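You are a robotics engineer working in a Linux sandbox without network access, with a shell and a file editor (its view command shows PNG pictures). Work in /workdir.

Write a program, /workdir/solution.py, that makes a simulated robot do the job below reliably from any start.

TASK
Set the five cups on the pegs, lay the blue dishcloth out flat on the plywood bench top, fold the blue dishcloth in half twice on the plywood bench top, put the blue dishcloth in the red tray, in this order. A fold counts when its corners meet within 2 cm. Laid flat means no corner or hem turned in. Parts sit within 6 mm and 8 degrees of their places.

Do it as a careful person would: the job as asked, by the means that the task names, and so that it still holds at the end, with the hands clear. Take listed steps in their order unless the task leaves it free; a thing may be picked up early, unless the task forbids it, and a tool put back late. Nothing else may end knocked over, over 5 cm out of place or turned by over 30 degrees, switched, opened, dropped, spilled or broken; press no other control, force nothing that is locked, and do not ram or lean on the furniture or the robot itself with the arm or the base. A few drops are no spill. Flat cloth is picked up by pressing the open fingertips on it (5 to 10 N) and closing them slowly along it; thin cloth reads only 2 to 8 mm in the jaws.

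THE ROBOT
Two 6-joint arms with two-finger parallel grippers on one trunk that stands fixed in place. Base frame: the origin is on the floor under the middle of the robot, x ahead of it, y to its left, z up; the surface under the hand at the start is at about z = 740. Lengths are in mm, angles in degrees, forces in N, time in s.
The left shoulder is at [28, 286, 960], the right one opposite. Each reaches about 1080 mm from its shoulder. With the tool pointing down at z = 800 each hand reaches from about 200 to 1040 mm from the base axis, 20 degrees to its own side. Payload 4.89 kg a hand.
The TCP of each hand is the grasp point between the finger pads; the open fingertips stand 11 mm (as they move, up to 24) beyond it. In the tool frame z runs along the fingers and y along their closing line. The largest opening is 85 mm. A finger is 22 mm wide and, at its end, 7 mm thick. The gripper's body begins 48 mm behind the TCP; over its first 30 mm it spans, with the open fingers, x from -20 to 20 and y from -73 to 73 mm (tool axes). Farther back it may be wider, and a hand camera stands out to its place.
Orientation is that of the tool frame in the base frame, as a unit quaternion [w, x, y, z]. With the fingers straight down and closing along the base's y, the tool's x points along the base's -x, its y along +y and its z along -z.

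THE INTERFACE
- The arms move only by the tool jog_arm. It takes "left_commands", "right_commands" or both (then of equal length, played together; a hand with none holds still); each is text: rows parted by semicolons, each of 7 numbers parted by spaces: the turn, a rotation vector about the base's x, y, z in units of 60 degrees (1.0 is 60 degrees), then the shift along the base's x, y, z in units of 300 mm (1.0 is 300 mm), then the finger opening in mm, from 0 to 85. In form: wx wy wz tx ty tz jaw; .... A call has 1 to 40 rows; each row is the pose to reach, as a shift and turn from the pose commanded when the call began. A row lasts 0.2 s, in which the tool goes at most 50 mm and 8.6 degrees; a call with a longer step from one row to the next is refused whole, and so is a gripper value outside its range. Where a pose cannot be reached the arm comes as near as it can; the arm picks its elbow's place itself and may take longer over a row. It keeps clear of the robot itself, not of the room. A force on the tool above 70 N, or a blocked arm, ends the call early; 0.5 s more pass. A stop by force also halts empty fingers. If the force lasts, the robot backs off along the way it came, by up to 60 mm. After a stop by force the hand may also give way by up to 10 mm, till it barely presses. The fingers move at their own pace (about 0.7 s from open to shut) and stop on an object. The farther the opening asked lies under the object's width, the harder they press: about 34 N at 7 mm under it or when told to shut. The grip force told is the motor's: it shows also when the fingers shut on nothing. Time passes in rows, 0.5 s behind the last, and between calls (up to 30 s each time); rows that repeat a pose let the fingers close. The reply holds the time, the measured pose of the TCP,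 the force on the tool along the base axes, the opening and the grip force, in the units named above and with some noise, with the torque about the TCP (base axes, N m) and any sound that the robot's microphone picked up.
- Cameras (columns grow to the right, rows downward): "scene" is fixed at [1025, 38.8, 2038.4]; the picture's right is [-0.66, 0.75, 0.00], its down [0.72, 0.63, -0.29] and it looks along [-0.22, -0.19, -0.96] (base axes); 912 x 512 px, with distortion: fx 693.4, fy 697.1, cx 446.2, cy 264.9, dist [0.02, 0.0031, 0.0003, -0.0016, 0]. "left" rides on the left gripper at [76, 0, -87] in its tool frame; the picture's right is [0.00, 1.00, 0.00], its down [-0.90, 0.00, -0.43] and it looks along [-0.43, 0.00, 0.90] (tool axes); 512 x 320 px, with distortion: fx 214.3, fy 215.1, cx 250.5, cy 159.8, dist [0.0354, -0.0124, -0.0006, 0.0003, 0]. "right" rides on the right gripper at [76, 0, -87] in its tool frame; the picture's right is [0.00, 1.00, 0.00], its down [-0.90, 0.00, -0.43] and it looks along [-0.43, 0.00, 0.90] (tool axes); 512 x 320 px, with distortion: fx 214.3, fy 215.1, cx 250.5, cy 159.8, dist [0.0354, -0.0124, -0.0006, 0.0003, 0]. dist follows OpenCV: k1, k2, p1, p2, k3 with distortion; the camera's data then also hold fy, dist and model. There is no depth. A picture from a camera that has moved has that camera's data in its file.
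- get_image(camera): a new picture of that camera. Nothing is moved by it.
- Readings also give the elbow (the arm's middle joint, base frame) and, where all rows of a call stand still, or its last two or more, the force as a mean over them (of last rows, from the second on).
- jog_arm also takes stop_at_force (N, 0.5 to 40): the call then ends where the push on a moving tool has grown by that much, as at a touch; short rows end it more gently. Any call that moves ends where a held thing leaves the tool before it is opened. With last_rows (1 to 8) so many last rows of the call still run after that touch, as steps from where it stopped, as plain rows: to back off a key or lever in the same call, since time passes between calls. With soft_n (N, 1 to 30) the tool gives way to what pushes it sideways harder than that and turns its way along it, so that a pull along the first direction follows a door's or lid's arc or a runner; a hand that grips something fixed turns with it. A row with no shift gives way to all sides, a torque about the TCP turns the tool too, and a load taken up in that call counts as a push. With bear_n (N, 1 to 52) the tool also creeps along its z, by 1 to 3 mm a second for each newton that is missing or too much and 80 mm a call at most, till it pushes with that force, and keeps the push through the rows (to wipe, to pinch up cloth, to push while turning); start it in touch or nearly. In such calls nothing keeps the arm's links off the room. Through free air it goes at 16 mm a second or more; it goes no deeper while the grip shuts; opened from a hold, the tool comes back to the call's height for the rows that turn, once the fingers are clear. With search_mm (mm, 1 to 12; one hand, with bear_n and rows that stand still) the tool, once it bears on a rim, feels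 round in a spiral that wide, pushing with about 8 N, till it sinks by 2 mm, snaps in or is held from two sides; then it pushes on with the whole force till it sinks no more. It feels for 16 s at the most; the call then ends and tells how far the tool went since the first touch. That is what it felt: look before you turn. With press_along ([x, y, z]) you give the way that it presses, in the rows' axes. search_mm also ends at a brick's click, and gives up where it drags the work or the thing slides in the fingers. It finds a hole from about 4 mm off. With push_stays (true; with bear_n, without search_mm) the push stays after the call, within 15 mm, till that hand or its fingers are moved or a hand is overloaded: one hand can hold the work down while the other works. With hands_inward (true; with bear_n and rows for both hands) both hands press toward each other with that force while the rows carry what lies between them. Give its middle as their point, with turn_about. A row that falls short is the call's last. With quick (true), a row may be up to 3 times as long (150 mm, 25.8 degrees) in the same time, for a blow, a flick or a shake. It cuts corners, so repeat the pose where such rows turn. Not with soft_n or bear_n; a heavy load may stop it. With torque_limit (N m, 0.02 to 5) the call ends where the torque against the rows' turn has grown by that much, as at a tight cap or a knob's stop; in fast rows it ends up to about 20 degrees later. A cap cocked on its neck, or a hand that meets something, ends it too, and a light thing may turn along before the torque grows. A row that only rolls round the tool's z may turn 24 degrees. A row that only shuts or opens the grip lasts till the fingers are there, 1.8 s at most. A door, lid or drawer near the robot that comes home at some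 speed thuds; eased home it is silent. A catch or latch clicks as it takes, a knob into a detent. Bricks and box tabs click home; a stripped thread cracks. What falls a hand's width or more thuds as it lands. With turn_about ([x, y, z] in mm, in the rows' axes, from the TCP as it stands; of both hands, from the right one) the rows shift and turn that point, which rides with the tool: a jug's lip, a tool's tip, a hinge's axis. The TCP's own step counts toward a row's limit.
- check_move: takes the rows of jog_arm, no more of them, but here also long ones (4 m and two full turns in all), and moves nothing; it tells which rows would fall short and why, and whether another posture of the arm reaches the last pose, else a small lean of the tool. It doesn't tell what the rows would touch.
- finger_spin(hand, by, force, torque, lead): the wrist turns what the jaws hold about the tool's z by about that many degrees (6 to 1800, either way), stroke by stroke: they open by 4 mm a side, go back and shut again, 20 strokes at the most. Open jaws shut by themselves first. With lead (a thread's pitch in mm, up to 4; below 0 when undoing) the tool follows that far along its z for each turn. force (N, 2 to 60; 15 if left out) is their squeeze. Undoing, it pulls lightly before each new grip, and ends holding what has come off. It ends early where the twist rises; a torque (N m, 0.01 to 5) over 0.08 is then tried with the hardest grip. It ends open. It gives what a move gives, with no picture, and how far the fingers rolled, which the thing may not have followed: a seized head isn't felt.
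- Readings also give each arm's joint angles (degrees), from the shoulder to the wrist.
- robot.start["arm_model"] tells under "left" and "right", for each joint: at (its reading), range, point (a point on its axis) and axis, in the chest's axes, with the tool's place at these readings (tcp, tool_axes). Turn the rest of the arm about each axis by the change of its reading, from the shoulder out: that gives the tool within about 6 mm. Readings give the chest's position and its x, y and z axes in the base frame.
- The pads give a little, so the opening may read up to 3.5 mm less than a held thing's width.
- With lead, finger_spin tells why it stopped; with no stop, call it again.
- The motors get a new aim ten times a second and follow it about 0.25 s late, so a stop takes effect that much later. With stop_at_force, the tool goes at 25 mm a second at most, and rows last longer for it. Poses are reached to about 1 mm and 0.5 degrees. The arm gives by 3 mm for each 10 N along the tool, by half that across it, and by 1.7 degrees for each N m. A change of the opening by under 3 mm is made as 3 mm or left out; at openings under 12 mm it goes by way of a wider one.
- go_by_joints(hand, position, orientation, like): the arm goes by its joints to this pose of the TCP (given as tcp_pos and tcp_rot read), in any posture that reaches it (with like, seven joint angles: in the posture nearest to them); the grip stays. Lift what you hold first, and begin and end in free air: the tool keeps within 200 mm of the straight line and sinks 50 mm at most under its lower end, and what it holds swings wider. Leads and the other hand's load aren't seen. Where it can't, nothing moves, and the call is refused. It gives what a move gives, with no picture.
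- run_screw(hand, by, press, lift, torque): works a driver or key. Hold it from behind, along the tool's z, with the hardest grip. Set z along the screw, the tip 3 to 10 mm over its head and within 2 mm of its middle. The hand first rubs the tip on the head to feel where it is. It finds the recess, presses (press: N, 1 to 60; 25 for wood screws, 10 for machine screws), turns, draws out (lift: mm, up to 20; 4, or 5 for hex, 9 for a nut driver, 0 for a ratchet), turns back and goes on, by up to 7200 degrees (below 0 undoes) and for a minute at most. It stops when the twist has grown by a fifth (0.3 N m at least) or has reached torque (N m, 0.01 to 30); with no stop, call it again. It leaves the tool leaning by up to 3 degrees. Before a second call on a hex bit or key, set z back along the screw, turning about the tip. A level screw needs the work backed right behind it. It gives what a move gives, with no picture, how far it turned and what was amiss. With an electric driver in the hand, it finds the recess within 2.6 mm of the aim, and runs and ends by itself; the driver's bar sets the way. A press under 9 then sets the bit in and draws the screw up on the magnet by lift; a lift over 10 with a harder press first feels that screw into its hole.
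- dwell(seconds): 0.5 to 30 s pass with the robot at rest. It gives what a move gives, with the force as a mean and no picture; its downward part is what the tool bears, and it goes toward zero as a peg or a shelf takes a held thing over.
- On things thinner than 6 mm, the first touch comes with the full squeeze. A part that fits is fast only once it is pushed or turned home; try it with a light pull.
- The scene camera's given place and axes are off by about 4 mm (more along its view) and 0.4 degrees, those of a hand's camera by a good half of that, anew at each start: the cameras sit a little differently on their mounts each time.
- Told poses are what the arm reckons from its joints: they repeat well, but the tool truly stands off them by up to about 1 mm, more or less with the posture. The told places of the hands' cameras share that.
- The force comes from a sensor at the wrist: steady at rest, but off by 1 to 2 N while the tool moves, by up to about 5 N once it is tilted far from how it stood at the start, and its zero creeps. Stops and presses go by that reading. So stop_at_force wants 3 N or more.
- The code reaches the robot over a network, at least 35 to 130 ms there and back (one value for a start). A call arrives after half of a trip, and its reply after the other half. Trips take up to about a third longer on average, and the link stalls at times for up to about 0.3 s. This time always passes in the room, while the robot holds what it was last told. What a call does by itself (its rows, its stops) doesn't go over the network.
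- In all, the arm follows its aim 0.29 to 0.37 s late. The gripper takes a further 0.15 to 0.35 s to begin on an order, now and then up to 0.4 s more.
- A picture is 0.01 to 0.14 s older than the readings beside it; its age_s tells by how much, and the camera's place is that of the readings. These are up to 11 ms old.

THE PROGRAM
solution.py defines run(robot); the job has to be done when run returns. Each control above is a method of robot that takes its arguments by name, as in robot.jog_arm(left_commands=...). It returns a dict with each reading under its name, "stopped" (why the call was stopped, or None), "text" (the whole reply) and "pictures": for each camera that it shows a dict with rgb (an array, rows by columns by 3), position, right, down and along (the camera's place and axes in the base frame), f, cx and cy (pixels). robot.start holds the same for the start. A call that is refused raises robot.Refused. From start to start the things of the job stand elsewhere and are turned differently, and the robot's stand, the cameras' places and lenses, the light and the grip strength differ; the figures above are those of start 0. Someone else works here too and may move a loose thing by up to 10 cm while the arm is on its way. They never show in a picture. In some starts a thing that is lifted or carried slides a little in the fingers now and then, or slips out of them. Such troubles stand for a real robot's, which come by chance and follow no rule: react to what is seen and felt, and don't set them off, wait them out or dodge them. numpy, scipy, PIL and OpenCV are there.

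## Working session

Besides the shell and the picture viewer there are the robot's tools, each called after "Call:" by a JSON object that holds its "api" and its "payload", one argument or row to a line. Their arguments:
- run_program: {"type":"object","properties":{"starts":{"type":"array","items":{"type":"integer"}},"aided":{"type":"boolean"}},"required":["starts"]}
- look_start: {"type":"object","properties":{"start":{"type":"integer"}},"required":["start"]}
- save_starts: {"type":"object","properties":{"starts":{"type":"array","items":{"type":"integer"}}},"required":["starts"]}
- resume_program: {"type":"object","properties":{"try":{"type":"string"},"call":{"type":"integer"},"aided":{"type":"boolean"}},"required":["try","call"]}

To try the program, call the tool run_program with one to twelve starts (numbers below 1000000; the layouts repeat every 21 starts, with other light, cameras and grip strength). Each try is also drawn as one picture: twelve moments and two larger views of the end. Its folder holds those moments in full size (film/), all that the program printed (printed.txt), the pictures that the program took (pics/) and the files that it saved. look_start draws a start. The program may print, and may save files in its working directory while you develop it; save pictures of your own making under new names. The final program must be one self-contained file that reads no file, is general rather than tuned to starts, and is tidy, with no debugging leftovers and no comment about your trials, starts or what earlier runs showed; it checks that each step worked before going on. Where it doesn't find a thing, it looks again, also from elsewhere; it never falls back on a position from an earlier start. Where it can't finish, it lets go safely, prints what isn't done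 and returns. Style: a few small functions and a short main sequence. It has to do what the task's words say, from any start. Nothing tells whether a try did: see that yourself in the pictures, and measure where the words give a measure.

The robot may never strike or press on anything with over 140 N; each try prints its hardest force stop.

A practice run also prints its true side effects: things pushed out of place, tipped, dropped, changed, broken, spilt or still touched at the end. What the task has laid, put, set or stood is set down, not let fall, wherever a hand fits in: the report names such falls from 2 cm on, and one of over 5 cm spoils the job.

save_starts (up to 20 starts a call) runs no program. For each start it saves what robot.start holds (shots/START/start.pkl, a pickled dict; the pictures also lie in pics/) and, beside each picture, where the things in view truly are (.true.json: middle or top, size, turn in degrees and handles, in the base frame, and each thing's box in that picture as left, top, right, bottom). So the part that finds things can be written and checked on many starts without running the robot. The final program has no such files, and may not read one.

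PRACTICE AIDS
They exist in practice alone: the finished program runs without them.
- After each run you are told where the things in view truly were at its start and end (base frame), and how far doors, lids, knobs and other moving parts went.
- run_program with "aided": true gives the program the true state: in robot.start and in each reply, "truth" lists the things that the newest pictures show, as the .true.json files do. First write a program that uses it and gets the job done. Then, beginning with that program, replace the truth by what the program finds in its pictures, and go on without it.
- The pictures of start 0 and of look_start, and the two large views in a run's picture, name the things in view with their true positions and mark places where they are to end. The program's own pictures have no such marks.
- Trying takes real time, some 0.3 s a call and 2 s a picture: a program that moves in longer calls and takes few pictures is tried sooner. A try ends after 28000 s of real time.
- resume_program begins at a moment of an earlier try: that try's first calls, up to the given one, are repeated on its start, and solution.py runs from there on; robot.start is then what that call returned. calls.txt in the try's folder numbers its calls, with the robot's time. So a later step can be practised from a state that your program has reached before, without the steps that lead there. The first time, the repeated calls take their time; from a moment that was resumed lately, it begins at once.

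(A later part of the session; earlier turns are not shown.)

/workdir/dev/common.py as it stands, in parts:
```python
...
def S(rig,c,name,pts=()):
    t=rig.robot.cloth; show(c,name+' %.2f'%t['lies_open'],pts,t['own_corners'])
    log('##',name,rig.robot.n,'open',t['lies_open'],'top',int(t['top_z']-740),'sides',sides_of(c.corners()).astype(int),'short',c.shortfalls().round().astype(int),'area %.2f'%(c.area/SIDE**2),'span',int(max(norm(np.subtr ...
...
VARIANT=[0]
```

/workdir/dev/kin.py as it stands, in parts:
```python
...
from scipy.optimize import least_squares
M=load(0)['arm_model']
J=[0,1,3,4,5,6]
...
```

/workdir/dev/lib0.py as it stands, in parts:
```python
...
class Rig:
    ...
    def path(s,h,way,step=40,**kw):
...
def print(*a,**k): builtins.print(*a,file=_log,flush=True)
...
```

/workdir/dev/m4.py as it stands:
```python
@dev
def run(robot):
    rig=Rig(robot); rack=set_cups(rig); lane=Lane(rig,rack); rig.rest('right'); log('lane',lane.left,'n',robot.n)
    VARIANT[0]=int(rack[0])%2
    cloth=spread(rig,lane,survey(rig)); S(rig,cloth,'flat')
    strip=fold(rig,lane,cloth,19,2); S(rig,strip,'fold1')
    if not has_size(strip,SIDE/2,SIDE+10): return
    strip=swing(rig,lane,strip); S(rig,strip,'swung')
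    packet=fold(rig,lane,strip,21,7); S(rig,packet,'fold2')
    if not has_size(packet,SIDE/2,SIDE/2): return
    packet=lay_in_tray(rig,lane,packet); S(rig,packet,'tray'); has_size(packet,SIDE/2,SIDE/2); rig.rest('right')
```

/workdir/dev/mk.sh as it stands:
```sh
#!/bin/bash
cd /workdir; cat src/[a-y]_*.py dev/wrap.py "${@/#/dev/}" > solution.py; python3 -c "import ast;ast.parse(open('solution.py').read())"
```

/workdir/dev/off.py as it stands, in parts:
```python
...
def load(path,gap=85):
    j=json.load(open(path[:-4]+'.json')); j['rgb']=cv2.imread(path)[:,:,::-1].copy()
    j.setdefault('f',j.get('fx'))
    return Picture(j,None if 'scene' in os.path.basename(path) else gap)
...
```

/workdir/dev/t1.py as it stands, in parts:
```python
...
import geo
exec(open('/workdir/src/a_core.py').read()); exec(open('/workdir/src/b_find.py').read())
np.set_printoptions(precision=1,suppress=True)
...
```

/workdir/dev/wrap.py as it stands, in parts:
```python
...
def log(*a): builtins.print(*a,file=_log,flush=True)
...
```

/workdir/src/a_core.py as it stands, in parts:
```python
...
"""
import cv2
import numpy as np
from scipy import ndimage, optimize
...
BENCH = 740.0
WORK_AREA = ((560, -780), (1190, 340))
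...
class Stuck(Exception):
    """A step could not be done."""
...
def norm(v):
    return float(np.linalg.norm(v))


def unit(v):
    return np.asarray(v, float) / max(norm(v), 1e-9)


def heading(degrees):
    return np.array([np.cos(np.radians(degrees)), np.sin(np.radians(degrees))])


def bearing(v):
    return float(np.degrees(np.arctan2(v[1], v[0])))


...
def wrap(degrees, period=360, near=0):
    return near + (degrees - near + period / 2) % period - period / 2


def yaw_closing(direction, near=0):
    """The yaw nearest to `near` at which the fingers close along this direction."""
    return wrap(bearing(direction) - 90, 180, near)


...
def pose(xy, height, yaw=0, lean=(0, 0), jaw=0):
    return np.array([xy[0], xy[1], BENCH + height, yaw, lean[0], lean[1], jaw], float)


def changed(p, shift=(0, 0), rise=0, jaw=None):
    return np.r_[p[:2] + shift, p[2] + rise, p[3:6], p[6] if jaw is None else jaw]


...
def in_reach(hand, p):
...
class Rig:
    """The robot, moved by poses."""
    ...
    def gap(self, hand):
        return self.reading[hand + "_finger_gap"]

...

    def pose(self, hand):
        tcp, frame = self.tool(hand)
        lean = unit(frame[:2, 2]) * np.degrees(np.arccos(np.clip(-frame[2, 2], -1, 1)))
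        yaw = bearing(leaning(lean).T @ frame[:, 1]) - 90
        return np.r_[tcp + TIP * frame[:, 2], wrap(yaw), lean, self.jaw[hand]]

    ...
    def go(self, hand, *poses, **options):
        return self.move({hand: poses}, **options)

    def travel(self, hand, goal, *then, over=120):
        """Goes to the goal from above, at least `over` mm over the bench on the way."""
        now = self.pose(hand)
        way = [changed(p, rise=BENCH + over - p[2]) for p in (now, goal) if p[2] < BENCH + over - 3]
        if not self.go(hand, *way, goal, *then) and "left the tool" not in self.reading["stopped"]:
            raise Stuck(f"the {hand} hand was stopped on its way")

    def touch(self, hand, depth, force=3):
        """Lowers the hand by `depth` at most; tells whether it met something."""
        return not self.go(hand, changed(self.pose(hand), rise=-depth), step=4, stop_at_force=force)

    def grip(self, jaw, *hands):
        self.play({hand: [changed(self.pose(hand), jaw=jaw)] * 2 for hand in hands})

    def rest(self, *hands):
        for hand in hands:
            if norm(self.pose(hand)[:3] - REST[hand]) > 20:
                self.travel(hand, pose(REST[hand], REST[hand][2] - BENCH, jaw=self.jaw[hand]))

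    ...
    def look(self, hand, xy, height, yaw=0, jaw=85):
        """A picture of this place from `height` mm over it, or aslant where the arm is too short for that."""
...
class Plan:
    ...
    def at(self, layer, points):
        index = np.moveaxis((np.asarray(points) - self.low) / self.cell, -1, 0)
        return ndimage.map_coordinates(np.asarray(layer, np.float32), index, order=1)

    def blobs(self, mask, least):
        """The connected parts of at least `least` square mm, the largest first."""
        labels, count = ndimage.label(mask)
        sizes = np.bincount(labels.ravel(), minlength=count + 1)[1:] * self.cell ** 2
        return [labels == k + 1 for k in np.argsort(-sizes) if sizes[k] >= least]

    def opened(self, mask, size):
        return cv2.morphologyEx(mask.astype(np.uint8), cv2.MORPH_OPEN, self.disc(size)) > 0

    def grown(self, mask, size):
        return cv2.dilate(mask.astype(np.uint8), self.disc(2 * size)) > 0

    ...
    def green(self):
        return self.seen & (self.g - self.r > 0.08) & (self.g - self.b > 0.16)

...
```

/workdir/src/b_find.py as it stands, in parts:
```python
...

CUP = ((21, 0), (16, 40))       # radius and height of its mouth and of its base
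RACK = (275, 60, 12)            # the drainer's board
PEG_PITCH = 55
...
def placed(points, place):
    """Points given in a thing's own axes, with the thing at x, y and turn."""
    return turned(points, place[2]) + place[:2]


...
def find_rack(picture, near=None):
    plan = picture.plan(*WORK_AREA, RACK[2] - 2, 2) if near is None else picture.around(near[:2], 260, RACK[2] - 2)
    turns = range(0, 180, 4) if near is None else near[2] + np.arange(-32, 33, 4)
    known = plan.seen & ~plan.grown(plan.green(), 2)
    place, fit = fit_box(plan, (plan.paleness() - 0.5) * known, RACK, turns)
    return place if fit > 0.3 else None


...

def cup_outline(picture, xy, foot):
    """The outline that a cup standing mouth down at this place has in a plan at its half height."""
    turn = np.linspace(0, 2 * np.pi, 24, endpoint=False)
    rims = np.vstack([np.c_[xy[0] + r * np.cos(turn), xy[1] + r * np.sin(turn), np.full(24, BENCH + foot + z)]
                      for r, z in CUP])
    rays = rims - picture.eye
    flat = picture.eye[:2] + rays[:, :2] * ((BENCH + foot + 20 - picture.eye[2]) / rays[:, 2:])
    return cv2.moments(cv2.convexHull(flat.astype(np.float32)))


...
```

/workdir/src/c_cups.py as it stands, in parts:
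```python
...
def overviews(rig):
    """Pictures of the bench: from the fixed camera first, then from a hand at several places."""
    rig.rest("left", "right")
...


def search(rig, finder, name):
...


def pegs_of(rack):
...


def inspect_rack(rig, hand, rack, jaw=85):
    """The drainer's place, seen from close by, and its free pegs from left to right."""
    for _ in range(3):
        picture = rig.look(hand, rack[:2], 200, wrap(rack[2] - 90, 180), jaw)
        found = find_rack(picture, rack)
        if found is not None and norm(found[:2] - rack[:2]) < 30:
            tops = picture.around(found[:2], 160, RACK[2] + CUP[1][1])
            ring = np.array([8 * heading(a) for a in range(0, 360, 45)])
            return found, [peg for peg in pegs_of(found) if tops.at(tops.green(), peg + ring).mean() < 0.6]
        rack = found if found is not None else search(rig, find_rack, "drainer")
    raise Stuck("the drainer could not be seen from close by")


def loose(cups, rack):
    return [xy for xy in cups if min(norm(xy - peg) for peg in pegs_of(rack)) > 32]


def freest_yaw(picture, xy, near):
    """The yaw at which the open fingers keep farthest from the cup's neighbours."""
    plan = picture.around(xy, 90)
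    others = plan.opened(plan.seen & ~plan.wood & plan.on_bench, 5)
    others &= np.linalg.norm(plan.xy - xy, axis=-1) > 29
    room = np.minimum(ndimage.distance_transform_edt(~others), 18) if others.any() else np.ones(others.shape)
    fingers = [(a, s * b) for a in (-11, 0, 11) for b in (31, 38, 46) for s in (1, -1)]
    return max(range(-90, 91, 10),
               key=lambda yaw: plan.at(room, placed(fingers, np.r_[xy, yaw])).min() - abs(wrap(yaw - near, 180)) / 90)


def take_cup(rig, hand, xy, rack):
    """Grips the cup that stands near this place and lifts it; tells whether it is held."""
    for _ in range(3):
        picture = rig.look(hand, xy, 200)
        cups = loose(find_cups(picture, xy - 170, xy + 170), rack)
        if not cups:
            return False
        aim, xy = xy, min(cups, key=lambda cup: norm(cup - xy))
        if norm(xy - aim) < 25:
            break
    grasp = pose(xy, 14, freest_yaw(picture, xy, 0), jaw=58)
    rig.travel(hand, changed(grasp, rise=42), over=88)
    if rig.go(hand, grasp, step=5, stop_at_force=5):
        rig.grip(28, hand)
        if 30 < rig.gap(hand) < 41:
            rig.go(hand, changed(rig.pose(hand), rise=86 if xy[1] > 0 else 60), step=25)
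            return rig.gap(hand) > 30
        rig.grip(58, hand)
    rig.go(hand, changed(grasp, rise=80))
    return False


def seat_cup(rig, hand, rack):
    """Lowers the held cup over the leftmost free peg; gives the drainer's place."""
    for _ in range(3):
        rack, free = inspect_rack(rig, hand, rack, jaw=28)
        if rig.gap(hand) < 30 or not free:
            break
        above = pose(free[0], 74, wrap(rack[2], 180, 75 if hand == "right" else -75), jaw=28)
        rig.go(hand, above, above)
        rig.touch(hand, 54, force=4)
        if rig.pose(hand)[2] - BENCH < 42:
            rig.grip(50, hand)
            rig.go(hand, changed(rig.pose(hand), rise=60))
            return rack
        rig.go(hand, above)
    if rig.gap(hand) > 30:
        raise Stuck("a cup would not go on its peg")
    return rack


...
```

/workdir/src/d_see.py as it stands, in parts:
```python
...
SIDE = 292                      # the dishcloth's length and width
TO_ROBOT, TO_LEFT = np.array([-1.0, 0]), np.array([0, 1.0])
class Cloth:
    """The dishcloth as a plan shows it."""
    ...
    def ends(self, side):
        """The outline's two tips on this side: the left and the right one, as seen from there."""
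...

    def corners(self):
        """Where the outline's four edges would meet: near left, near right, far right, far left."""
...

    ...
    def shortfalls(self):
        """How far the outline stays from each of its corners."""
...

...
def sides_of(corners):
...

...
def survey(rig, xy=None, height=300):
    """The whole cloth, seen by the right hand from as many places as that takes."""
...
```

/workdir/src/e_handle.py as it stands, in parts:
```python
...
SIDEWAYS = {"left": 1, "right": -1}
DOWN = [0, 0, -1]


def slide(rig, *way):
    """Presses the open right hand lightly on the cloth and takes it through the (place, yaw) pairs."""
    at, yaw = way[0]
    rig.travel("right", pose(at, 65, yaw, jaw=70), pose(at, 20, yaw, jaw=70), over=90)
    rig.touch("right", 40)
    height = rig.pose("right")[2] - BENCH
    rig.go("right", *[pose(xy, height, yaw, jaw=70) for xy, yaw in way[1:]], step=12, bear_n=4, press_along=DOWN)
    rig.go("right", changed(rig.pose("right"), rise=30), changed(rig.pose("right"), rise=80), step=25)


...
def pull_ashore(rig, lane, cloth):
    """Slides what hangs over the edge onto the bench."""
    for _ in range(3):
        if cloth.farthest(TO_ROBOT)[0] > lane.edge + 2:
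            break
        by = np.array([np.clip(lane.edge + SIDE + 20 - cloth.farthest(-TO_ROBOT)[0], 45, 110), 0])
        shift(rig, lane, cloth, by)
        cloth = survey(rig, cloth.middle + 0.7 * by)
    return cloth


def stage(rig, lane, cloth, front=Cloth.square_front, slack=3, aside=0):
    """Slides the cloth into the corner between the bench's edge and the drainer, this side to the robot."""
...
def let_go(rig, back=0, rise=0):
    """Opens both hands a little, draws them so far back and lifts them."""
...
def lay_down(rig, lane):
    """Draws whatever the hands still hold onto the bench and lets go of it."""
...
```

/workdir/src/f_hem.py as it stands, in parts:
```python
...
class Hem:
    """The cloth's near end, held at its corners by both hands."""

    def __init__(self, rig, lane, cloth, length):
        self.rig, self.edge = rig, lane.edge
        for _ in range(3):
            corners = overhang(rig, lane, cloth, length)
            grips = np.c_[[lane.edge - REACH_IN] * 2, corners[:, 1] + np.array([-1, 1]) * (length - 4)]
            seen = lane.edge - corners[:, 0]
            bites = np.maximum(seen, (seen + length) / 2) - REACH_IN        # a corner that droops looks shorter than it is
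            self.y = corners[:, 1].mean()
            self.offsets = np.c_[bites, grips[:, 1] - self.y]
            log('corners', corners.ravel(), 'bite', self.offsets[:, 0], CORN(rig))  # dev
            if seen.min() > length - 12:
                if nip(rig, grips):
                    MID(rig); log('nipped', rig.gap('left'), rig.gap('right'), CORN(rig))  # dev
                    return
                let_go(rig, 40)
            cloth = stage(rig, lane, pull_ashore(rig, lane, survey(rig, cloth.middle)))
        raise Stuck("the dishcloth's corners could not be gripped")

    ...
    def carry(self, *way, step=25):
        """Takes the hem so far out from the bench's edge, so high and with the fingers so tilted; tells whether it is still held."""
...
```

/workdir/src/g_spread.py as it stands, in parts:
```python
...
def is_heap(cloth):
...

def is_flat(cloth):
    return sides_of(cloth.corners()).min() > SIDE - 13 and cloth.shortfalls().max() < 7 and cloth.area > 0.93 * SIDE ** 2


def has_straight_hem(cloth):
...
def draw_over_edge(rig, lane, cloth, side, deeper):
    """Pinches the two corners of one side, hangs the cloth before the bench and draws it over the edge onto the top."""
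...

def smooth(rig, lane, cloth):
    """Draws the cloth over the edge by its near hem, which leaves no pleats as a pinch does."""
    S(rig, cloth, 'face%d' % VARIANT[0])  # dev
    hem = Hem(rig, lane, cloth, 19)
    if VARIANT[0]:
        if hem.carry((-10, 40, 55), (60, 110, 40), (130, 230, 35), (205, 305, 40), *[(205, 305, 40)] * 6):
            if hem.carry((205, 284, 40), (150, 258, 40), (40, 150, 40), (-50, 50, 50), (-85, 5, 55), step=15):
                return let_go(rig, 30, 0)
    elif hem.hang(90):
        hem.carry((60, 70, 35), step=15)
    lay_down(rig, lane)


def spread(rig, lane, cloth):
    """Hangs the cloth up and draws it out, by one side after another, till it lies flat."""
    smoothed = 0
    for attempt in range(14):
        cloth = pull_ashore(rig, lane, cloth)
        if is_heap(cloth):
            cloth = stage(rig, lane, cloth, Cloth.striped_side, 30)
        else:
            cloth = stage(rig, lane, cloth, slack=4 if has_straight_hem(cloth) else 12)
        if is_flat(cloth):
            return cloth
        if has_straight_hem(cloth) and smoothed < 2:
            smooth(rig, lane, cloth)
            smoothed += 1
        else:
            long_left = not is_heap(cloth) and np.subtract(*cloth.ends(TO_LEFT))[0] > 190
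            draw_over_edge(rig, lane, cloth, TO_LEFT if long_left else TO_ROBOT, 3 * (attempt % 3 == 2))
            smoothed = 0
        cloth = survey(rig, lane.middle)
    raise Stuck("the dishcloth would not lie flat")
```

View /workdir/dev/z.png

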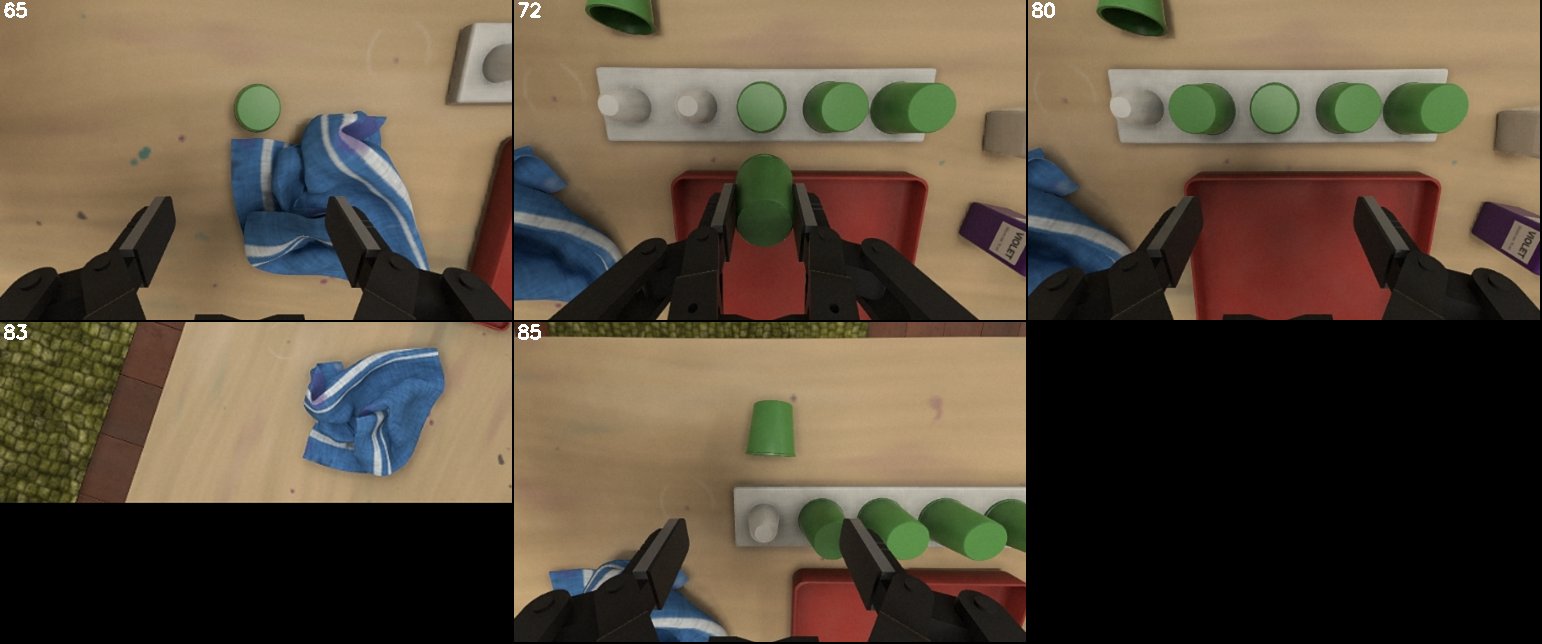

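```bash
cd /workdir; python3 - <<'E'
import pickle,glob
f=sorted(glob.glob('shots/*/start.pkl'))[0]; d=pickle.load(open(f,'rb'))
print([j['range'] for j in d['arm_model']['right']['joints']] if 'joints' in d['arm_model']['right'] else d['arm_model']['right'].keys())
p='src/b_find.py'; s=open(p).read()
s=s.replace("CUP = ((21, 0), (16, 40))       # radius and height of its mouth and of its base\n","CUP_HEIGHT, CUP_MOUTH, CUP_BASE = 40, 21, 16\nDOWN = np.array([0, 0, -1.0])\n")
s=s[:s.index("def cup_outline")]+'''def cup_outline(picture, xy, mouth):
    """The outline of a cup at this place with its mouth that way, in a plan at its half height."""
    middle, across = np.r_[xy, BENCH + CUP_HEIGHT / 2], unit(np.cross(mouth, (1, 1, 1)))
    ring = np.array([heading(angle) for angle in range(0, 360, 15)]) @ [across, np.cross(mouth, across)]
    rays = np.vstack([mouth * CUP_HEIGHT / 2 + CUP_MOUTH * ring, CUP_BASE * ring - mouth * CUP_HEIGHT / 2]) + middle - picture.eye
    flat = picture.eye[:2] + rays[:, :2] * (middle[2] - picture.eye[2]) / rays[:, 2:]
    return cv2.convexHull(flat.astype(np.float32))[:, 0]


def fit_cup(picture, points, mouth):
    """How badly a cup with its mouth that way matches these points of a plan, and where it would be."""
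    xy = middle = points.mean(0)
    for _ in range(3):
        outline = cup_outline(picture, xy, mouth)
        moments = cv2.moments(outline)
        xy = xy + middle - np.array([moments["m10"], moments["m01"]]) / moments["m00"]
    ways = np.array([heading(angle) for angle in range(0, 360, 10)]).T
    excess = (points @ ways).max(0) - (outline @ ways).max(0)
    return excess.std() + 0.3 * abs(excess.mean()), xy


def find_cups(picture, low=WORK_AREA[0], high=WORK_AREA[1]):
    """The cups that are seen whole and alone: the place of each and the way of its mouth."""
    plan = picture.plan(low, high, CUP_HEIGHT / 2)
    mouths = [DOWN, -DOWN] + [np.r_[heading(angle), 0] for angle in range(0, 360, 10)]
    cups = []
    for blob in plan.blobs(plan.opened(plan.green(), 9), 700):
        if blob.sum() < 3000 and plan.seen[plan.grown(blob, 8) & ~blob].mean() > 0.85 and plan.on_bench[blob].mean() > 0.4:
            fits = [(*fit_cup(picture, plan.xy[blob], mouth), mouth) for mouth in mouths]
            misfit, xy, mouth = min(fits, key=lambda fit: fit[0] + 0.3 * (fit[2] is not DOWN))
            if misfit < 3.5:
                cups.append((xy, mouth))
    return cups
'''
open(p,'w').write(s)

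p='src/e_handle.py'; s=open(p).read()
s=s.replace("DOWN = [0, 0, -1]\n","").replace("press_along=DOWN","press_along=DOWN.tolist()")
open(p,'w').write(s)

p='src/c_cups.py'; s=open(p).read()
s=s.replace("RACK[2] + CUP[1][1]","RACK[2] + CUP_HEIGHT")
s=s.replace("return [xy for xy in cups if min(norm(xy - peg) for peg in pegs_of(rack)) > 32]","return [(xy, mouth) for xy, mouth in cups if min(norm(xy - peg) for peg in pegs_of(rack)) > 32]")
s=s[:s.index("def take_cup")]+'''def take_cup(rig, hand, xy, rack):
    """Grips the cup that is near this place and lifts it; gives the way of its mouth, or None if it isn't held."""
    for _ in range(3):
        picture = rig.look(hand, xy, 200)
        cups = loose(find_cups(picture, xy - 170, xy + 170), rack)
        if not cups:
            return None
        aim, (xy, mouth) = xy, min(cups, key=lambda cup: norm(cup[0] - xy))
        if norm(xy - aim) < 25:
            break
    log('cup', xy, mouth)  # dev
    grasp = pose(xy, 14, freest_yaw(picture, xy, 0), jaw=58) if mouth[2] else pose(xy, 7, bearing(-mouth), jaw=58)
    rig.travel(hand, changed(grasp, rise=42), over=88)
    if rig.go(hand, grasp, step=5, stop_at_force=5):
        rig.grip(28, hand)
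        if 30 < rig.gap(hand) < 45:
            rig.go(hand, changed(rig.pose(hand), rise=86 if xy[1] > 0 else 60), step=25)
            return mouth if rig.gap(hand) > 30 else None
        rig.grip(58, hand)
    rig.go(hand, changed(grasp, rise=80))
    return None


def put_cup_down(rig, hand, tilt):
    """Sets the held cup down at the bench's front, tilted by so much: its side next to the camera goes down."""
    now = rig.pose(hand)
    xy = np.array([WORK_AREA[0][0] + 72, np.clip(now[1], -450, 30)])
    if rig.go(hand, changed(now, rise=30), pose(xy, 100, jaw=28), pose(xy, 75, 0, (tilt, 0), 28)):
        rig.touch(hand, 70)
        rig.grip(58, hand)
    rig.go(hand, changed(rig.pose(hand), rise=70), pose(xy, 130, jaw=58))


def seat_cup(rig, hand, rack):
    """Lowers the held cup over the leftmost free peg; gives the drainer's place."""
    for _ in range(2):
        rack, free = inspect_rack(rig, hand, rack, jaw=28)
        if rig.gap(hand) < 30 or not free:
            break
        above = pose(free[0], 74, wrap(rack[2], 180, 75 if hand == "right" else -75), jaw=28)
        rig.go(hand, above, above)
        rig.touch(hand, 54, force=4)
        if rig.pose(hand)[2] - BENCH < 42:
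            rig.grip(50, hand)
            rig.go(hand, changed(rig.pose(hand), rise=60))
            return rack
        rig.go(hand, above)
    if rig.gap(hand) > 30:
        put_cup_down(rig, hand, 0)
    return rack


def set_cups(rig):
    """Sets every cup on a peg, turning those mouth down that have fallen over; gives the drainer's place."""
    rack = search(rig, find_rack, "drainer")
    for _ in range(7):
        for picture in overviews(rig):
            rack = found if (found := find_rack(picture, rack)) is not None else rack
            cups = sorted(loose(find_cups(picture), rack), key=lambda cup: -cup[0][1])
            if cups:
                break
        for xy, _ in cups:
            hand = "right" if in_reach("right", pose(xy + 15, 100)) else "left"
            rig.rest("left" if hand == "right" else "right")
            mouth = take_cup(rig, hand, xy, rack)
            if mouth is DOWN:
                rack = seat_cup(rig, hand, rack)
            elif mouth is not None:
                put_cup_down(rig, hand, 75)
        rig.rest("left")
        rack, free = inspect_rack(rig, "right", rack)
        if not free:
            return rack
    raise Stuck(f"{len(free)} of the pegs have no cup")
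'''
open(p,'w').write(s)

p='src/g_spread.py'; s=open(p).read()
s=s.replace("press_along=DOWN","press_along=DOWN.tolist()")
s=s.replace('''def is_flat(cloth):
    return sides_of(cloth.corners()).min() > SIDE - 13 and cloth.shortfalls().max() < 7 and cloth.area > 0.93 * SIDE ** 2
''','''def is_open(cloth, short=21):
    return sides_of(cloth.corners()).min() > SIDE - short and cloth.area > 0.92 * SIDE ** 2


def is_flat(cloth):
    return is_open(cloth, 13) and cloth.shortfalls().max() < 7
''')
s=s[:s.index("def smooth(")]+'''def smooth(rig, lane, cloth):
    """Hangs the cloth by its near hem and lays it down toward the robot, which leaves no pleats as a pinch does."""
    S(rig, cloth, 'face')  # dev
    hem = Hem(rig, lane, cloth, 19)
    if (hem.carry((-10, 40, 55), (60, 110, 40), (130, 230, 35), *[(205, 305, 40)] * 7)
            and hem.carry((205, 284, 40), (150, 258, 40), (40, 150, 40), (-50, 50, 50), (-85, 5, 55), step=15)):
        let_go(rig, 30)
    else:
        lay_down(rig, lane)


def brush_corners(rig, cloth):
    """Strokes outward over each corner with the shut fingers, which turns out what is turned in."""
    S(rig, cloth, 'brush')  # dev
    for corner in cloth.corners():
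        out = unit(corner - cloth.middle)
        start, yaw = corner - 80 * out, yaw_closing(out)
        rig.travel("right", pose(start, 14, yaw), over=65)
        rig.touch("right", 18)
        height = min(rig.pose("right")[2] - BENCH, 2) + 2.5
        rig.go("right", pose(start, height, yaw), pose(corner + 8 * out, height, yaw), step=10)
    return survey(rig, cloth.middle)


def spread(rig, lane, cloth):
    """Hangs the cloth up and draws it out, by one side after another, till it lies flat."""
    smoothed = 0
    for attempt in range(20):
        cloth = pull_ashore(rig, lane, cloth)
        if is_heap(cloth):
            cloth = stage(rig, lane, cloth, Cloth.striped_side, 30)
        else:
            cloth = stage(rig, lane, cloth, slack=4 if has_straight_hem(cloth) else 12)
        if is_open(cloth):
            cloth = brush_corners(rig, cloth)
        if is_flat(cloth):
            return cloth
        if has_straight_hem(cloth) and smoothed < 2:
            smooth(rig, lane, cloth)
            smoothed += 1
        else:
            long_left = not is_heap(cloth) and np.subtract(*cloth.ends(TO_LEFT))[0] > 190
            draw_over_edge(rig, lane, cloth, TO_LEFT if long_left else TO_ROBOT, 3 * (attempt % 3 == 2))
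            smoothed = 0
        cloth = survey(rig, lane.middle)
    raise Stuck("the dishcloth would not lie flat")
'''
open(p,'w').write(s)
p='src/f_hem.py'; s=open(p).read()
s=s.replace("        for _ in range(3):\n            corners = overhang","        for length in (least, least + 3, least + 6):\n            corners = overhang").replace("def __init__(self, rig, lane, cloth, length)","def __init__(self, rig, lane, cloth, least)").replace("seen.min() > length - 12","seen.min() > least - 12")
open(p,'w').write(s)
p='dev/m4.py'; s=open(p).read(); s=s.replace("    VARIANT[0]=int(rack[0])%2\n",""); open(p,'w').write(s)
E
cat > dev/z.py <<'E'
import sys,time,collections; sys.path.insert(0,'/workdir/dev'); from off import *
p=load('/workdir/runs/045_start10/pics/085_right.png'); t=time.time(); print(find_cups(p,p.eye[:2]-170,p.eye[:2]+170),time.time()-t)
# all close looks at cups of run 045 and scene pictures of the shots
cnt=collections.Counter()
for d in sorted(glob.glob('/workdir/runs/04[45]_*')):
    for f in sorted(glob.glob(d+'/pics/*_[rl]*.png'))[:14]:
        p=load(f)
        if abs(p.eye[2]-940)>3 or p.eye[0]>700: continue
        c=[c for c in find_cups(p,p.eye[:2]-60,p.eye[:2]+60) if norm(c[0]-p.eye[:2])<25]
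        for xy,m in c:
            cnt[m is DOWN]+=1
            if m is not DOWN: print(f[14:],xy,m)
print(cnt); bad=0;n=0
for f in sorted(glob.glob('/workdir/shots/*/pics/*scene.png')):
    T=json.load(open(f[:-4]+'.true.json')); T=T if isinstance(T,list) else T.get('things',T)
    tc=[np.array(t['centre'][:2]) for t in T if 'dosing' in t['name']]
    t0=time.time(); cs=find_cups(load(f)); dt=time.time()-t0
    miss=sum(min([norm(c[0]-q) for c in cs],default=99)>20 for q in tc); extra=sum(min(norm(c[0]-q) for q in tc)>20 for c in cs)
    if miss or extra: print(f.split('/')[3],len(tc),miss,extra,end='; ')
print(dt)
E
python3 dev/z.py
```

```text
dict_keys(['at', 'range', 'point', 'axis', 'slides', 'tcp', 'tool_axes'])
[(array([ 650.5, -178.1]), array([1., 0., 0.]))] 0.050524234771728516
045_start10/pics/085_right.png [ 650.5 -178.1] [1. 0. 0.]
Counter({True: 74, False: 1})
0.36020469665527344
```

```bash
cd /workdir; python3 -c "
import pickle,glob
d=pickle.load(open(sorted(glob.glob('shots/*/start.pkl'))[0],'rb')); print(d['arm_model']['right']['range'])"
cat > dev/x6.py <<'E'
@dev
def run(robot):
    rig=Rig(robot); rack=search(rig,find_rack,'drainer')
    cups=sorted(loose(find_cups(rig.picture('scene')),rack),key=lambda c:c[0][1])
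    take_cup(rig,'right',cups[0][0],rack); rig.go('right',pose((650,-450),100,jaw=28)); put_cup_down(rig,'right',75)
    p=rig.look('right',np.array([640,-450]),200); (xy,m),=[c for c in find_cups(p,(560,-520),(720,-390))]; log('lying',xy,m)
    g=pose(xy,7,bearing(m),jaw=58); rig.travel('right',changed(g,rise=42)); rig.go('right',g,step=5); rig.grip(28,'right'); rig.go('right',changed(g,rise=60,jaw=28)); put_cup_down(rig,'right',75)
    take_cup(rig,'right',cups[1][0],rack); put_cup_down(rig,'right',75)
    set_cups(rig)
E
dev/mk.sh common.py x6.py
```

```text
[[-170.0, 170.0], [-95.0, 112.0], [0.0, 0.0], [2.0, 164.0], [-66.0, 273.0], [-170.0, 170.0], [-175.0, 175.0]]
```

Call:
{"api": "run_program", "payload": {
  "starts": [10,2],
  "aided": true
}}

```text
start 10: the program ran to its end; ended at 414 s after 190 calls; force stops 0; side effects: none; picture: runs/046_start10/film.png
truly, at the start (base frame, mm): cup drainer middle [729.0, -74.0, 761.0], turned -90.0 degrees; green dosing cup middle [650.0, 83.0, 760.0], turned -109.0 degrees; green dosing cup middle [644.0, -39.0, 760.0], turned 168.0 degrees; green dosing cup middle [626.0, -246.0, 760.0], turned 164.0 degrees; green dosing cup middle [633.0, -117.0, 760.0], turned -5.0 degrees; green dosing cup middle [763.0, -376.0, 760.0], turned 152.0 degrees; blue dishcloth middle [848.0, -311.0, 759.0], its own corners [[803.0, -262.0, 741.0], [789.0, -399.0, 747.0], [863.0, -383.0, 744.0], [925.0, -237.0, 741.0]], 30% lying open; plywood bench top top [888.0, -286.0, 740.0], turned -90.0 degrees; cloth tray top [896.0, -45.0, 744.0], turned -90.0 degrees; purple tip cap middle [663.0, 237.0, 748.0], turned -180.0 degrees; white squeeze bottle middle [748.0, 140.0, 778.0], turned -82.0 degrees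; pink nozzle middle [728.0, 227.0, 757.0], turned -180.0 degrees; black tip cap middle [663.0, 292.0, 748.0], turned -180.0 degrees; white nozzle middle [728.0, 289.0, 757.0], turned 180.0 degrees; white tip cap middle [663.0, 347.0, 748.0], turned -180.0 degrees; purple squeeze bottle middle [838.0, 140.0, 778.0], turned -101.0 degrees
truly, at the end (base frame, mm): cup drainer middle [729.0, -74.0, 761.0], turned -90.0 degrees; green dosing cup middle [730.0, 35.0, 772.0], turned -12.0 degrees; green dosing cup middle [772.0, -48.0, 764.0], turned -134.0 degrees; green dosing cup middle [625.0, -247.0, 758.0], turned 65.0 degrees; green dosing cup middle [729.0, -21.0, 772.0], turned 85.0 degrees; green dosing cup middle [730.0, -77.0, 772.0], turned -42.0 degrees; blue dishcloth middle [848.0, -311.0, 759.0], its own corners [[803.0, -262.0, 741.0], [789.0, -399.0, 747.0], [863.0, -383.0, 744.0], [925.0, -237.0, 741.0]], 30% lying open; plywood bench top top [888.0, -286.0, 740.0], turned -90.0 degrees; cloth tray top [901.0, -45.0, 744.0], turned -90.0 degrees; red tray middle [901.0, -45.0, 752.0], turned -90.0 degrees; white squeeze bottle middle [748.0, 140.0, 778.0], turned -82.0 degrees; purple squeeze bottle middle [838.0, 140.0, 778.0], turned -101.0 degrees; purple tip cap middle [663.0, 237.0, 748.0], turned -180.0 degrees; black tip cap middle [663.0, 292.0, 748.0], turned -180.0 degrees; white tip cap middle [663.0, 347.0, 748.0], turned -180.0 degrees; pink nozzle middle [728.0, 227.0, 757.0], turned -180.0 degrees
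Traceback (most recent call last):
  File "solution.py", line 1012, in run
    try: f(spy)
         ~^^^^^
  File "solution.py", line 1041, in run
    set_cups(rig)
    ~~~~~~~~^^^^^
  File "solution.py", line 508, in set_cups
    raise Stuck(f"{len(free)} of the pegs have no cup")
<run_path>.Stuck: 2 of the pegs have no cup

start 2: the program ran to its end; ended at 405 s after 181 calls; force stops 0; side effects: none; picture: runs/046_start2/film.png
truly, at the start (base frame, mm): cup drainer middle [714.0, -146.0, 761.0], turned -88.0 degrees; green dosing cup middle [676.0, 117.0, 760.0], turned 152.0 degrees; green dosing cup middle [634.0, -15.0, 760.0], turned 141.0 degrees; green dosing cup middle [642.0, -132.0, 760.0], turned 175.0 degrees; green dosing cup middle [637.0, -238.0, 760.0], turned -93.0 degrees; green dosing cup middle [705.0, -387.0, 760.0], turned -1.0 degrees; blue dishcloth middle [950.0, -340.0, 756.0], its own corners [[910.0, -286.0, 741.0], [892.0, -412.0, 763.0], [962.0, -446.0, 741.0], [1015.0, -217.0, 741.0]], 34% lying open; plywood bench top top [888.0, -336.0, 740.0], turned -90.0 degrees; cloth tray top [896.0, -95.0, 744.0], turned -90.0 degrees; white squeeze bottle middle [748.0, 90.0, 778.0], turned -82.0 degrees; purple tip cap middle [663.0, 187.0, 748.0], turned -180.0 degrees; pink nozzle middle [728.0, 177.0, 757.0], turned -180.0 degrees; black tip cap middle [663.0, 242.0, 748.0], turned -180.0 degrees; white nozzle middle [728.0, 239.0, 757.0], turned 180.0 degrees; purple squeeze bottle middle [838.0, 90.0, 778.0], turned -101.0 degrees; white tip cap middle [663.0, 297.0, 748.0], turned -180.0 degrees
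truly, at the end (base frame, mm): cup drainer middle [713.0, -146.0, 761.0], turned -88.0 degrees; green dosing cup middle [708.0, -36.0, 772.0], turned -116.0 degrees; green dosing cup middle [709.0, -91.0, 772.0], turned -130.0 degrees; green dosing cup middle [711.0, -144.0, 772.0], turned -94.0 degrees; green dosing cup middle [623.0, -244.0, 758.0], turned -89.0 degrees; green dosing cup middle [713.0, -201.0, 772.0], turned 77.0 degrees; blue dishcloth middle [950.0, -340.0, 756.0], its own corners [[910.0, -286.0, 741.0], [892.0, -412.0, 763.0], [962.0, -446.0, 741.0], [1015.0, -217.0, 741.0]], 34% lying open; plywood bench top top [888.0, -336.0, 740.0], turned -90.0 degrees; cloth tray top [896.0, -95.0, 744.0], turned -90.0 degrees; red tray middle [896.0, -95.0, 752.0], turned -90.0 degrees; white squeeze bottle middle [748.0, 90.0, 778.0], turned -82.0 degrees; purple squeeze bottle middle [838.0, 90.0, 778.0], turned -101.0 degrees; black tip cap middle [663.0, 242.0, 748.0], turned -180.0 degrees; purple tip cap middle [663.0, 187.0, 748.0], turned -180.0 degrees; white tip cap middle [663.0, 297.0, 748.0], turned -180.0 degrees; pink tip cap middle [663.0, 352.0, 748.0], turned -180.0 degrees
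Traceback (most recent call last):
  File "solution.py", line 1012, in run
    try: f(spy)
         ~^^^^^
  File "solution.py", line 1041, in run
    set_cups(rig)
    ~~~~~~~~^^^^^
  File "solution.py", line 508, in set_cups
    raise Stuck(f"{len(free)} of the pegs have no cup")
<run_path>.Stuck: 1 of the pegs have no cup
```

```bash
cd /workdir; for s in 10 2; do grep -v "^  [jp]" runs/046_start$s/log.txt | cut -c1-100; grep -c "!!" runs/046_start$s/log.txt; done
```

```text
cup [ 764.3 -376.4] [ 0.  0. -1.]
lying [ 637.8 -451.2] [1. 0. 0.]
cup [ 627.  -247.1] [ 0.  0. -1.]
cup [652.2  82.4] [ 0.  0. -1.]
cup [645.3 -40.1] [ 0.  0. -1.]
cup [ 634.2 -117.4] [ 0.  0. -1.]
cup [ 624.7 -247.6] [1. 0. 0.]
cup [ 617.  -448.1] [-0. -0.  1.]
cup [ 624.8 -247.2] [1. 0. 0.]
cup [ 611.4 -451.7] [-1.  0.  0.]
cup [ 624.5 -247.3] [1. 0. 0.]
cup [ 605.4 -451.3] [ 0.  0. -1.]
!! moved red tray [896.0, -45.0, 752.0] [901.0, -45.0, 752.0] seen at 138
cup [ 624.7 -247.4] [1. 0. 0.]
cup [ 624.4 -247.5] [1. 0. 0.]
cup [ 624.6 -247.6] [1. 0. 0.]
cup [ 624.7 -247.3] [1. 0. 0.]
Traceback (most recent call last):
  File "solution.py", line 1012, in run
    try: f(spy)
         ~^^^^^
  File "solution.py", line 1041, in run
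    set_cups(rig)
    ~~~~~~~~^^^^^
  File "solution.py", line 508, in set_cups
    raise Stuck(f"{len(free)} of the pegs have no cup")
<run_path>.Stuck: 2 of the pegs have no cup

real 336 robot 413.9
26
cup [ 702.3 -388.9] [ 0.  0. -1.]
lying [ 629.5 -460.8] [1. 0. 0.]
cup [ 634.3 -240.8] [ 0.  0. -1.]
cup [672.7 114.8] [ 0.  0. -1.]
cup [631.1 -16.7] [ 0.  0. -1.]
cup [ 639.1 -134.7] [ 0.  0. -1.]
cup [ 618.8 -245.9] [1. 0. 0.]
cup [ 616.4 -451.1] [-0. -0.  1.]
cup [ 619.2 -246. ] [1. 0. 0.]
cup [ 611.6 -452.8] [-1.  0.  0.]
cup [ 619. -246.] [1. 0. 0.]
cup [ 600.5 -452.4] [ 0.  0. -1.]
cup [ 618.9 -246.3] [1. 0. 0.]
cup [ 619.1 -246.1] [1. 0. 0.]
cup [ 618.8 -246.3] [1. 0. 0.]
cup [ 619.  -246.1] [1. 0. 0.]
Traceback (most recent call last):
  File "solution.py", line 1012, in run
    try: f(spy)
         ~^^^^^
  File "solution.py", line 1041, in run
    set_cups(rig)
    ~~~~~~~~^^^^^
  File "solution.py", line 508, in set_cups
    raise Stuck(f"{len(free)} of the pegs have no cup")
<run_path>.Stuck: 1 of the pegs have no cup

real 321 robot 404.7
25
```

```bash
cd /workdir; grep -A7 "^cup \[ 624.8 -247.2" runs/046_start10/log.txt | cut -c1-210; grep -A14 "^cup \[ 605.4" runs/046_start10/log.txt | cut -c1-130;  grep -A9 "^cup \[ 611.4" runs/046_start10/log.txt | cut -c1-130
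```

```text
cup [ 624.8 -247.2] [1. 0. 0.]
  j99 t=211 r [626.5, -249.9, 852.1] gap=58.5 g=0.1 F=[0.7, 0.1, -0.3]  !!ar as the arm can: row 27 (row 27: joint 6 at its end (1 is at the shoulder); short by 4.0 mm and 8.0 degrees)
  j100 t=213 r [627.3, -251.8, 842.3] gap=58.5 g=0.0 F=[-0.1, 0.0, 0.0]  !! far as the arm can: row 3 (row 3: joint 6 at its end (1 is at the shoulder); short by 5.0 mm and 1.0 degrees)
  j101 t=214 r [627.3, -251.6, 842.6] gap=28.6 g=0.0 F=[0.3, 0.2, 0.1] 
  j102 t=216 r [627.3, -251.6, 842.6] gap=58.5 g=0.0 F=[0.2, 0.5, -0.1] 
  j103 t=217 r [627.5, -252.7, 842.8] gap=58.5 g=0.0 F=[0.5, 0.4, 0.0]  !! far as the arm can: row 1 (row 1: joint 6 at its end (1 is at the shoulder); short by 5.0 mm and 4.0 degrees)
  j104 t=223 r [666.0, -455.6, 839.3] gap=85.3 g=0.1 F=[-0.2, 0.6, 0.0] 
  p105 right
cup [ 605.4 -451.3] [ 0.  0. -1.]
  j127 t=273 r [605.6, -451.5, 820.5] gap=58.5 g=0.0 F=[0.0, -0.3, -0.1] 
  j128 t=275 r [605.6, -450.9, 778.0] gap=58.5 g=0.0 F=[0.0, 0.0, -0.3] 
  j129 t=278 r [605.6, -451.0, 778.0] gap=34.0 g=37.2 F=[0.0, -0.2, 0.3] 
  j130 t=279 r [605.1, -450.6, 838.2] gap=34.0 g=37.2 F=[-0.2, -0.3, -0.6] 
  j131 t=282 r [785.4, -80.0, 838.1] gap=34.0 g=37.4 F=[-0.1, -0.2, 0.1] 
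  p132 right
  j133 t=286 r [730.4, -76.3, 838.5] gap=34.0 g=36.7 F=[0.0, 0.2, -0.3] 
  j134 t=290 r [730.1, -75.4, 789.7] gap=36.7 g=41.7 F=[-0.6, 0.6, 0.8] stopped in row 14 (right hand): the force on the tool chan
  j135 t=292 r [730.4, -76.3, 790.0] gap=49.6 g=0.1 F=[-0.2, -0.3, -0.2] 
  j136 t=293 r [730.4, -76.4, 849.5] gap=49.6 g=0.0 F=[0.0, -0.2, -0.2] 
  j137 t=296 r [787.0, -75.4, 839.4] gap=85.3 g=0.1 F=[-0.2, 0.1, -0.3] 
!! moved red tray [896.0, -45.0, 752.0] [901.0, -45.0, 752.0] seen at 138
  p138 right
  j139 t=301 r [479.1, -560.5, 984.4] gap=85.3 g=0.0 F=[-0.4, -0.2, -0.4] 
cup [ 611.4 -451.7] [-1.  0.  0.]
  j106 t=224 r [611.6, -451.3, 813.6] gap=58.5 g=0.0 F=[0.6, 0.1, -0.7] 
  j107 t=227 r [611.8, -452.2, 770.9] gap=58.5 g=0.1 F=[-0.3, 0.3, 0.3] 
  j108 t=230 r [611.7, -452.3, 771.3] gap=34.7 g=37.9 F=[-0.3, -0.2, 0.3] 
  j109 t=231 r [611.3, -452.2, 830.5] gap=34.7 g=37.8 F=[0.4, -0.1, -0.3] 
  j110 t=234 r [608.9, -450.1, 821.4] gap=34.7 g=38.2 F=[0.3, -1.4, -1.4] 
  j111 t=237 r [611.0, -450.2, 779.3] gap=34.7 g=37.6 F=[0.2, -1.3, -1.1]  !!ar as the arm can: row 12 (row 12: joint 4 at its end
  j112 t=239 r [611.0, -450.1, 779.3] gap=58.5 g=0.0 F=[0.6, -1.5, -1.2] 
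  j113 t=242 r [632.3, -449.9, 894.3] gap=58.5 g=0.1 F=[0.0, 0.2, -0.5] 
  j114 t=245 r [784.1, -79.7, 838.2] gap=85.3 g=0.0 F=[0.0, -0.1, 0.3] 
```

```bash
cd /workdir; grep -B3 -A1 "left the tool" runs/046_start10/log.txt | cut -c1-130; python3 - <<'E'
p='src/a_core.py'; s=open(p).read()
s=s.replace("""    def pose(self, hand):""","""    def easy_yaw(self, hand):
        \"\"\"The yaw at which the wrist is in the middle of its range.\"\"\"
        return self.reading[hand + "_joint angles"][0]

    def pose(self, hand):""")
s=s.replace("wrap(yaw), lean, self.jaw[hand]]","wrap(yaw, 360, self.easy_yaw(hand)), lean, self.jaw[hand]]")
open(p,'w').write(s)

p='src/c_cups.py'; s=open(p).read()
s=s.replace("""    grasp = pose(xy, 14, freest_yaw(picture, xy, 0), jaw=58) if mouth[2] else pose(xy, 7, bearing(-mouth), jaw=58)
""","""    easy = rig.easy_yaw(hand)
    if mouth[2]:
        grasp = pose(xy, 14, freest_yaw(picture, xy, seating_yaw(hand, rack)), jaw=58)
    else:
        grasp = pose(xy, 7, easy + np.clip(wrap(bearing(-mouth) - easy), -163, 163), jaw=58)
""")
s=s.replace("""    return max(range(-90, 91, 10),
               key=lambda yaw: plan.at(room, placed(fingers, np.r_[xy, yaw])).min() - abs(wrap(yaw - near, 180)) / 90)
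""","""    return max(near - np.sign(near) * np.arange(0, 180, 10),
               key=lambda yaw: plan.at(room, placed(fingers, np.r_[xy, yaw])).min() - abs(yaw - near) / 90)


def seating_yaw(hand, rack):
    return wrap(rack[2], 180, 75 if hand == "right" else -75)
""")
s=s.replace("WORK_AREA[0][0] + 72","WORK_AREA[0][0] + 88").replace("put_cup_down(rig, hand, 75)","put_cup_down(rig, hand, 67)")
a=s.index("def seat_cup"); b=s.index("def set_cups")
s=s[:a]+'''def seat_cup(rig, hand, rack, free):
    """Lowers the held cup over the leftmost free peg, or else puts it down."""
    for _ in range(2):
        above = pose(free[0], 74, seating_yaw(hand, rack), jaw=28)
        if not rig.go(hand, above, above):
            break
        rig.touch(hand, 54, force=4)
        if rig.pose(hand)[2] - BENCH < 42:
            rig.grip(50, hand)
            rig.go(hand, changed(rig.pose(hand), rise=60))
            break
        rig.go(hand, above)
        rack, free = inspect_rack(rig, hand, rack, jaw=28)
        if not free:
            break
    if 30 < rig.gap(hand) < 45:
        put_cup_down(rig, hand, 0)


def loose_cups(rig, rack):
    """The cups that aren't on pegs, from left to right."""
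    close = (rig.look("right", peg, 220) for peg in pegs_of(rack)[::2])
    for picture in chain(overviews(rig), close):
        if cups := loose(find_cups(picture), rack):
            return sorted((xy for xy, _ in cups), key=lambda xy: -xy[1])
    return []


def set_cups(rig):
    """Sets every cup on a peg, turning those mouth down that have fallen over; gives the drainer's place."""
    rack = search(rig, find_rack, "drainer")
    for _ in range(6):
        for xy in loose_cups(rig, rack):
            hand = "right" if in_reach("right", pose(xy + 15, 100)) else "left"
            rig.rest("left" if hand == "right" else "right")
            rack, free = inspect_rack(rig, hand, rack)
            mouth = take_cup(rig, hand, xy, rack) if free else None
            if mouth is DOWN:
                seat_cup(rig, hand, rack, free)
            elif mouth is not None:
                put_cup_down(rig, hand, 67)
        rig.rest("left")
        rack, free = inspect_rack(rig, "right", rack)
        if not free:
            return rack
    raise Stuck(f"{len(free)} of the pegs have no cup")
'''
open(p,'w').write(s)
p='src/a_core.py'; s=open(p).read()
s=s.replace("import cv2\n","from itertools import chain\n\nimport cv2\n",1)
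open(p,'w').write(s)
E
python3 - <<'E'
p='/workdir/dev/m4.py'; s=open(p).read()
s=s.replace("""    rig=Rig(robot); rack=set_cups(rig);""","""    rig=Rig(robot); rack=search(rig,find_rack,'drainer')
    if TIP_ONE:
        cups=loose_cups(rig,rack); take_cup(rig,'right',cups[-2],rack); put_cup_down(rig,'right',67)
    rack=set_cups(rig);""")
open(p,'w').write("TIP_ONE=True\n"+s)
E
dev/mk.sh common.py m4.py
```

```text
  j56 t=114 r [645.2, -39.7, 837.8] gap=33.7 g=37.5 F=[0.2, 0.3, -0.4] 
  j57 t=117 r [786.8, -74.7, 839.1] gap=33.7 g=37.2 F=[-0.3, 0.0, 0.1] 
  p58 right
  j59 t=120 r [730.9, -18.8, 838.3] gap=27.5 g=0.1 F=[0.3, -0.5, -0.3] stopped in row 15 (right hand): the held thing left the too
  j60 t=123 r [731.0, -18.5, 808.6] gap=27.5 g=0.1 F=[0.2, 0.1, 0.4] stopped in row 10 (right hand): the force on the tool changed
```

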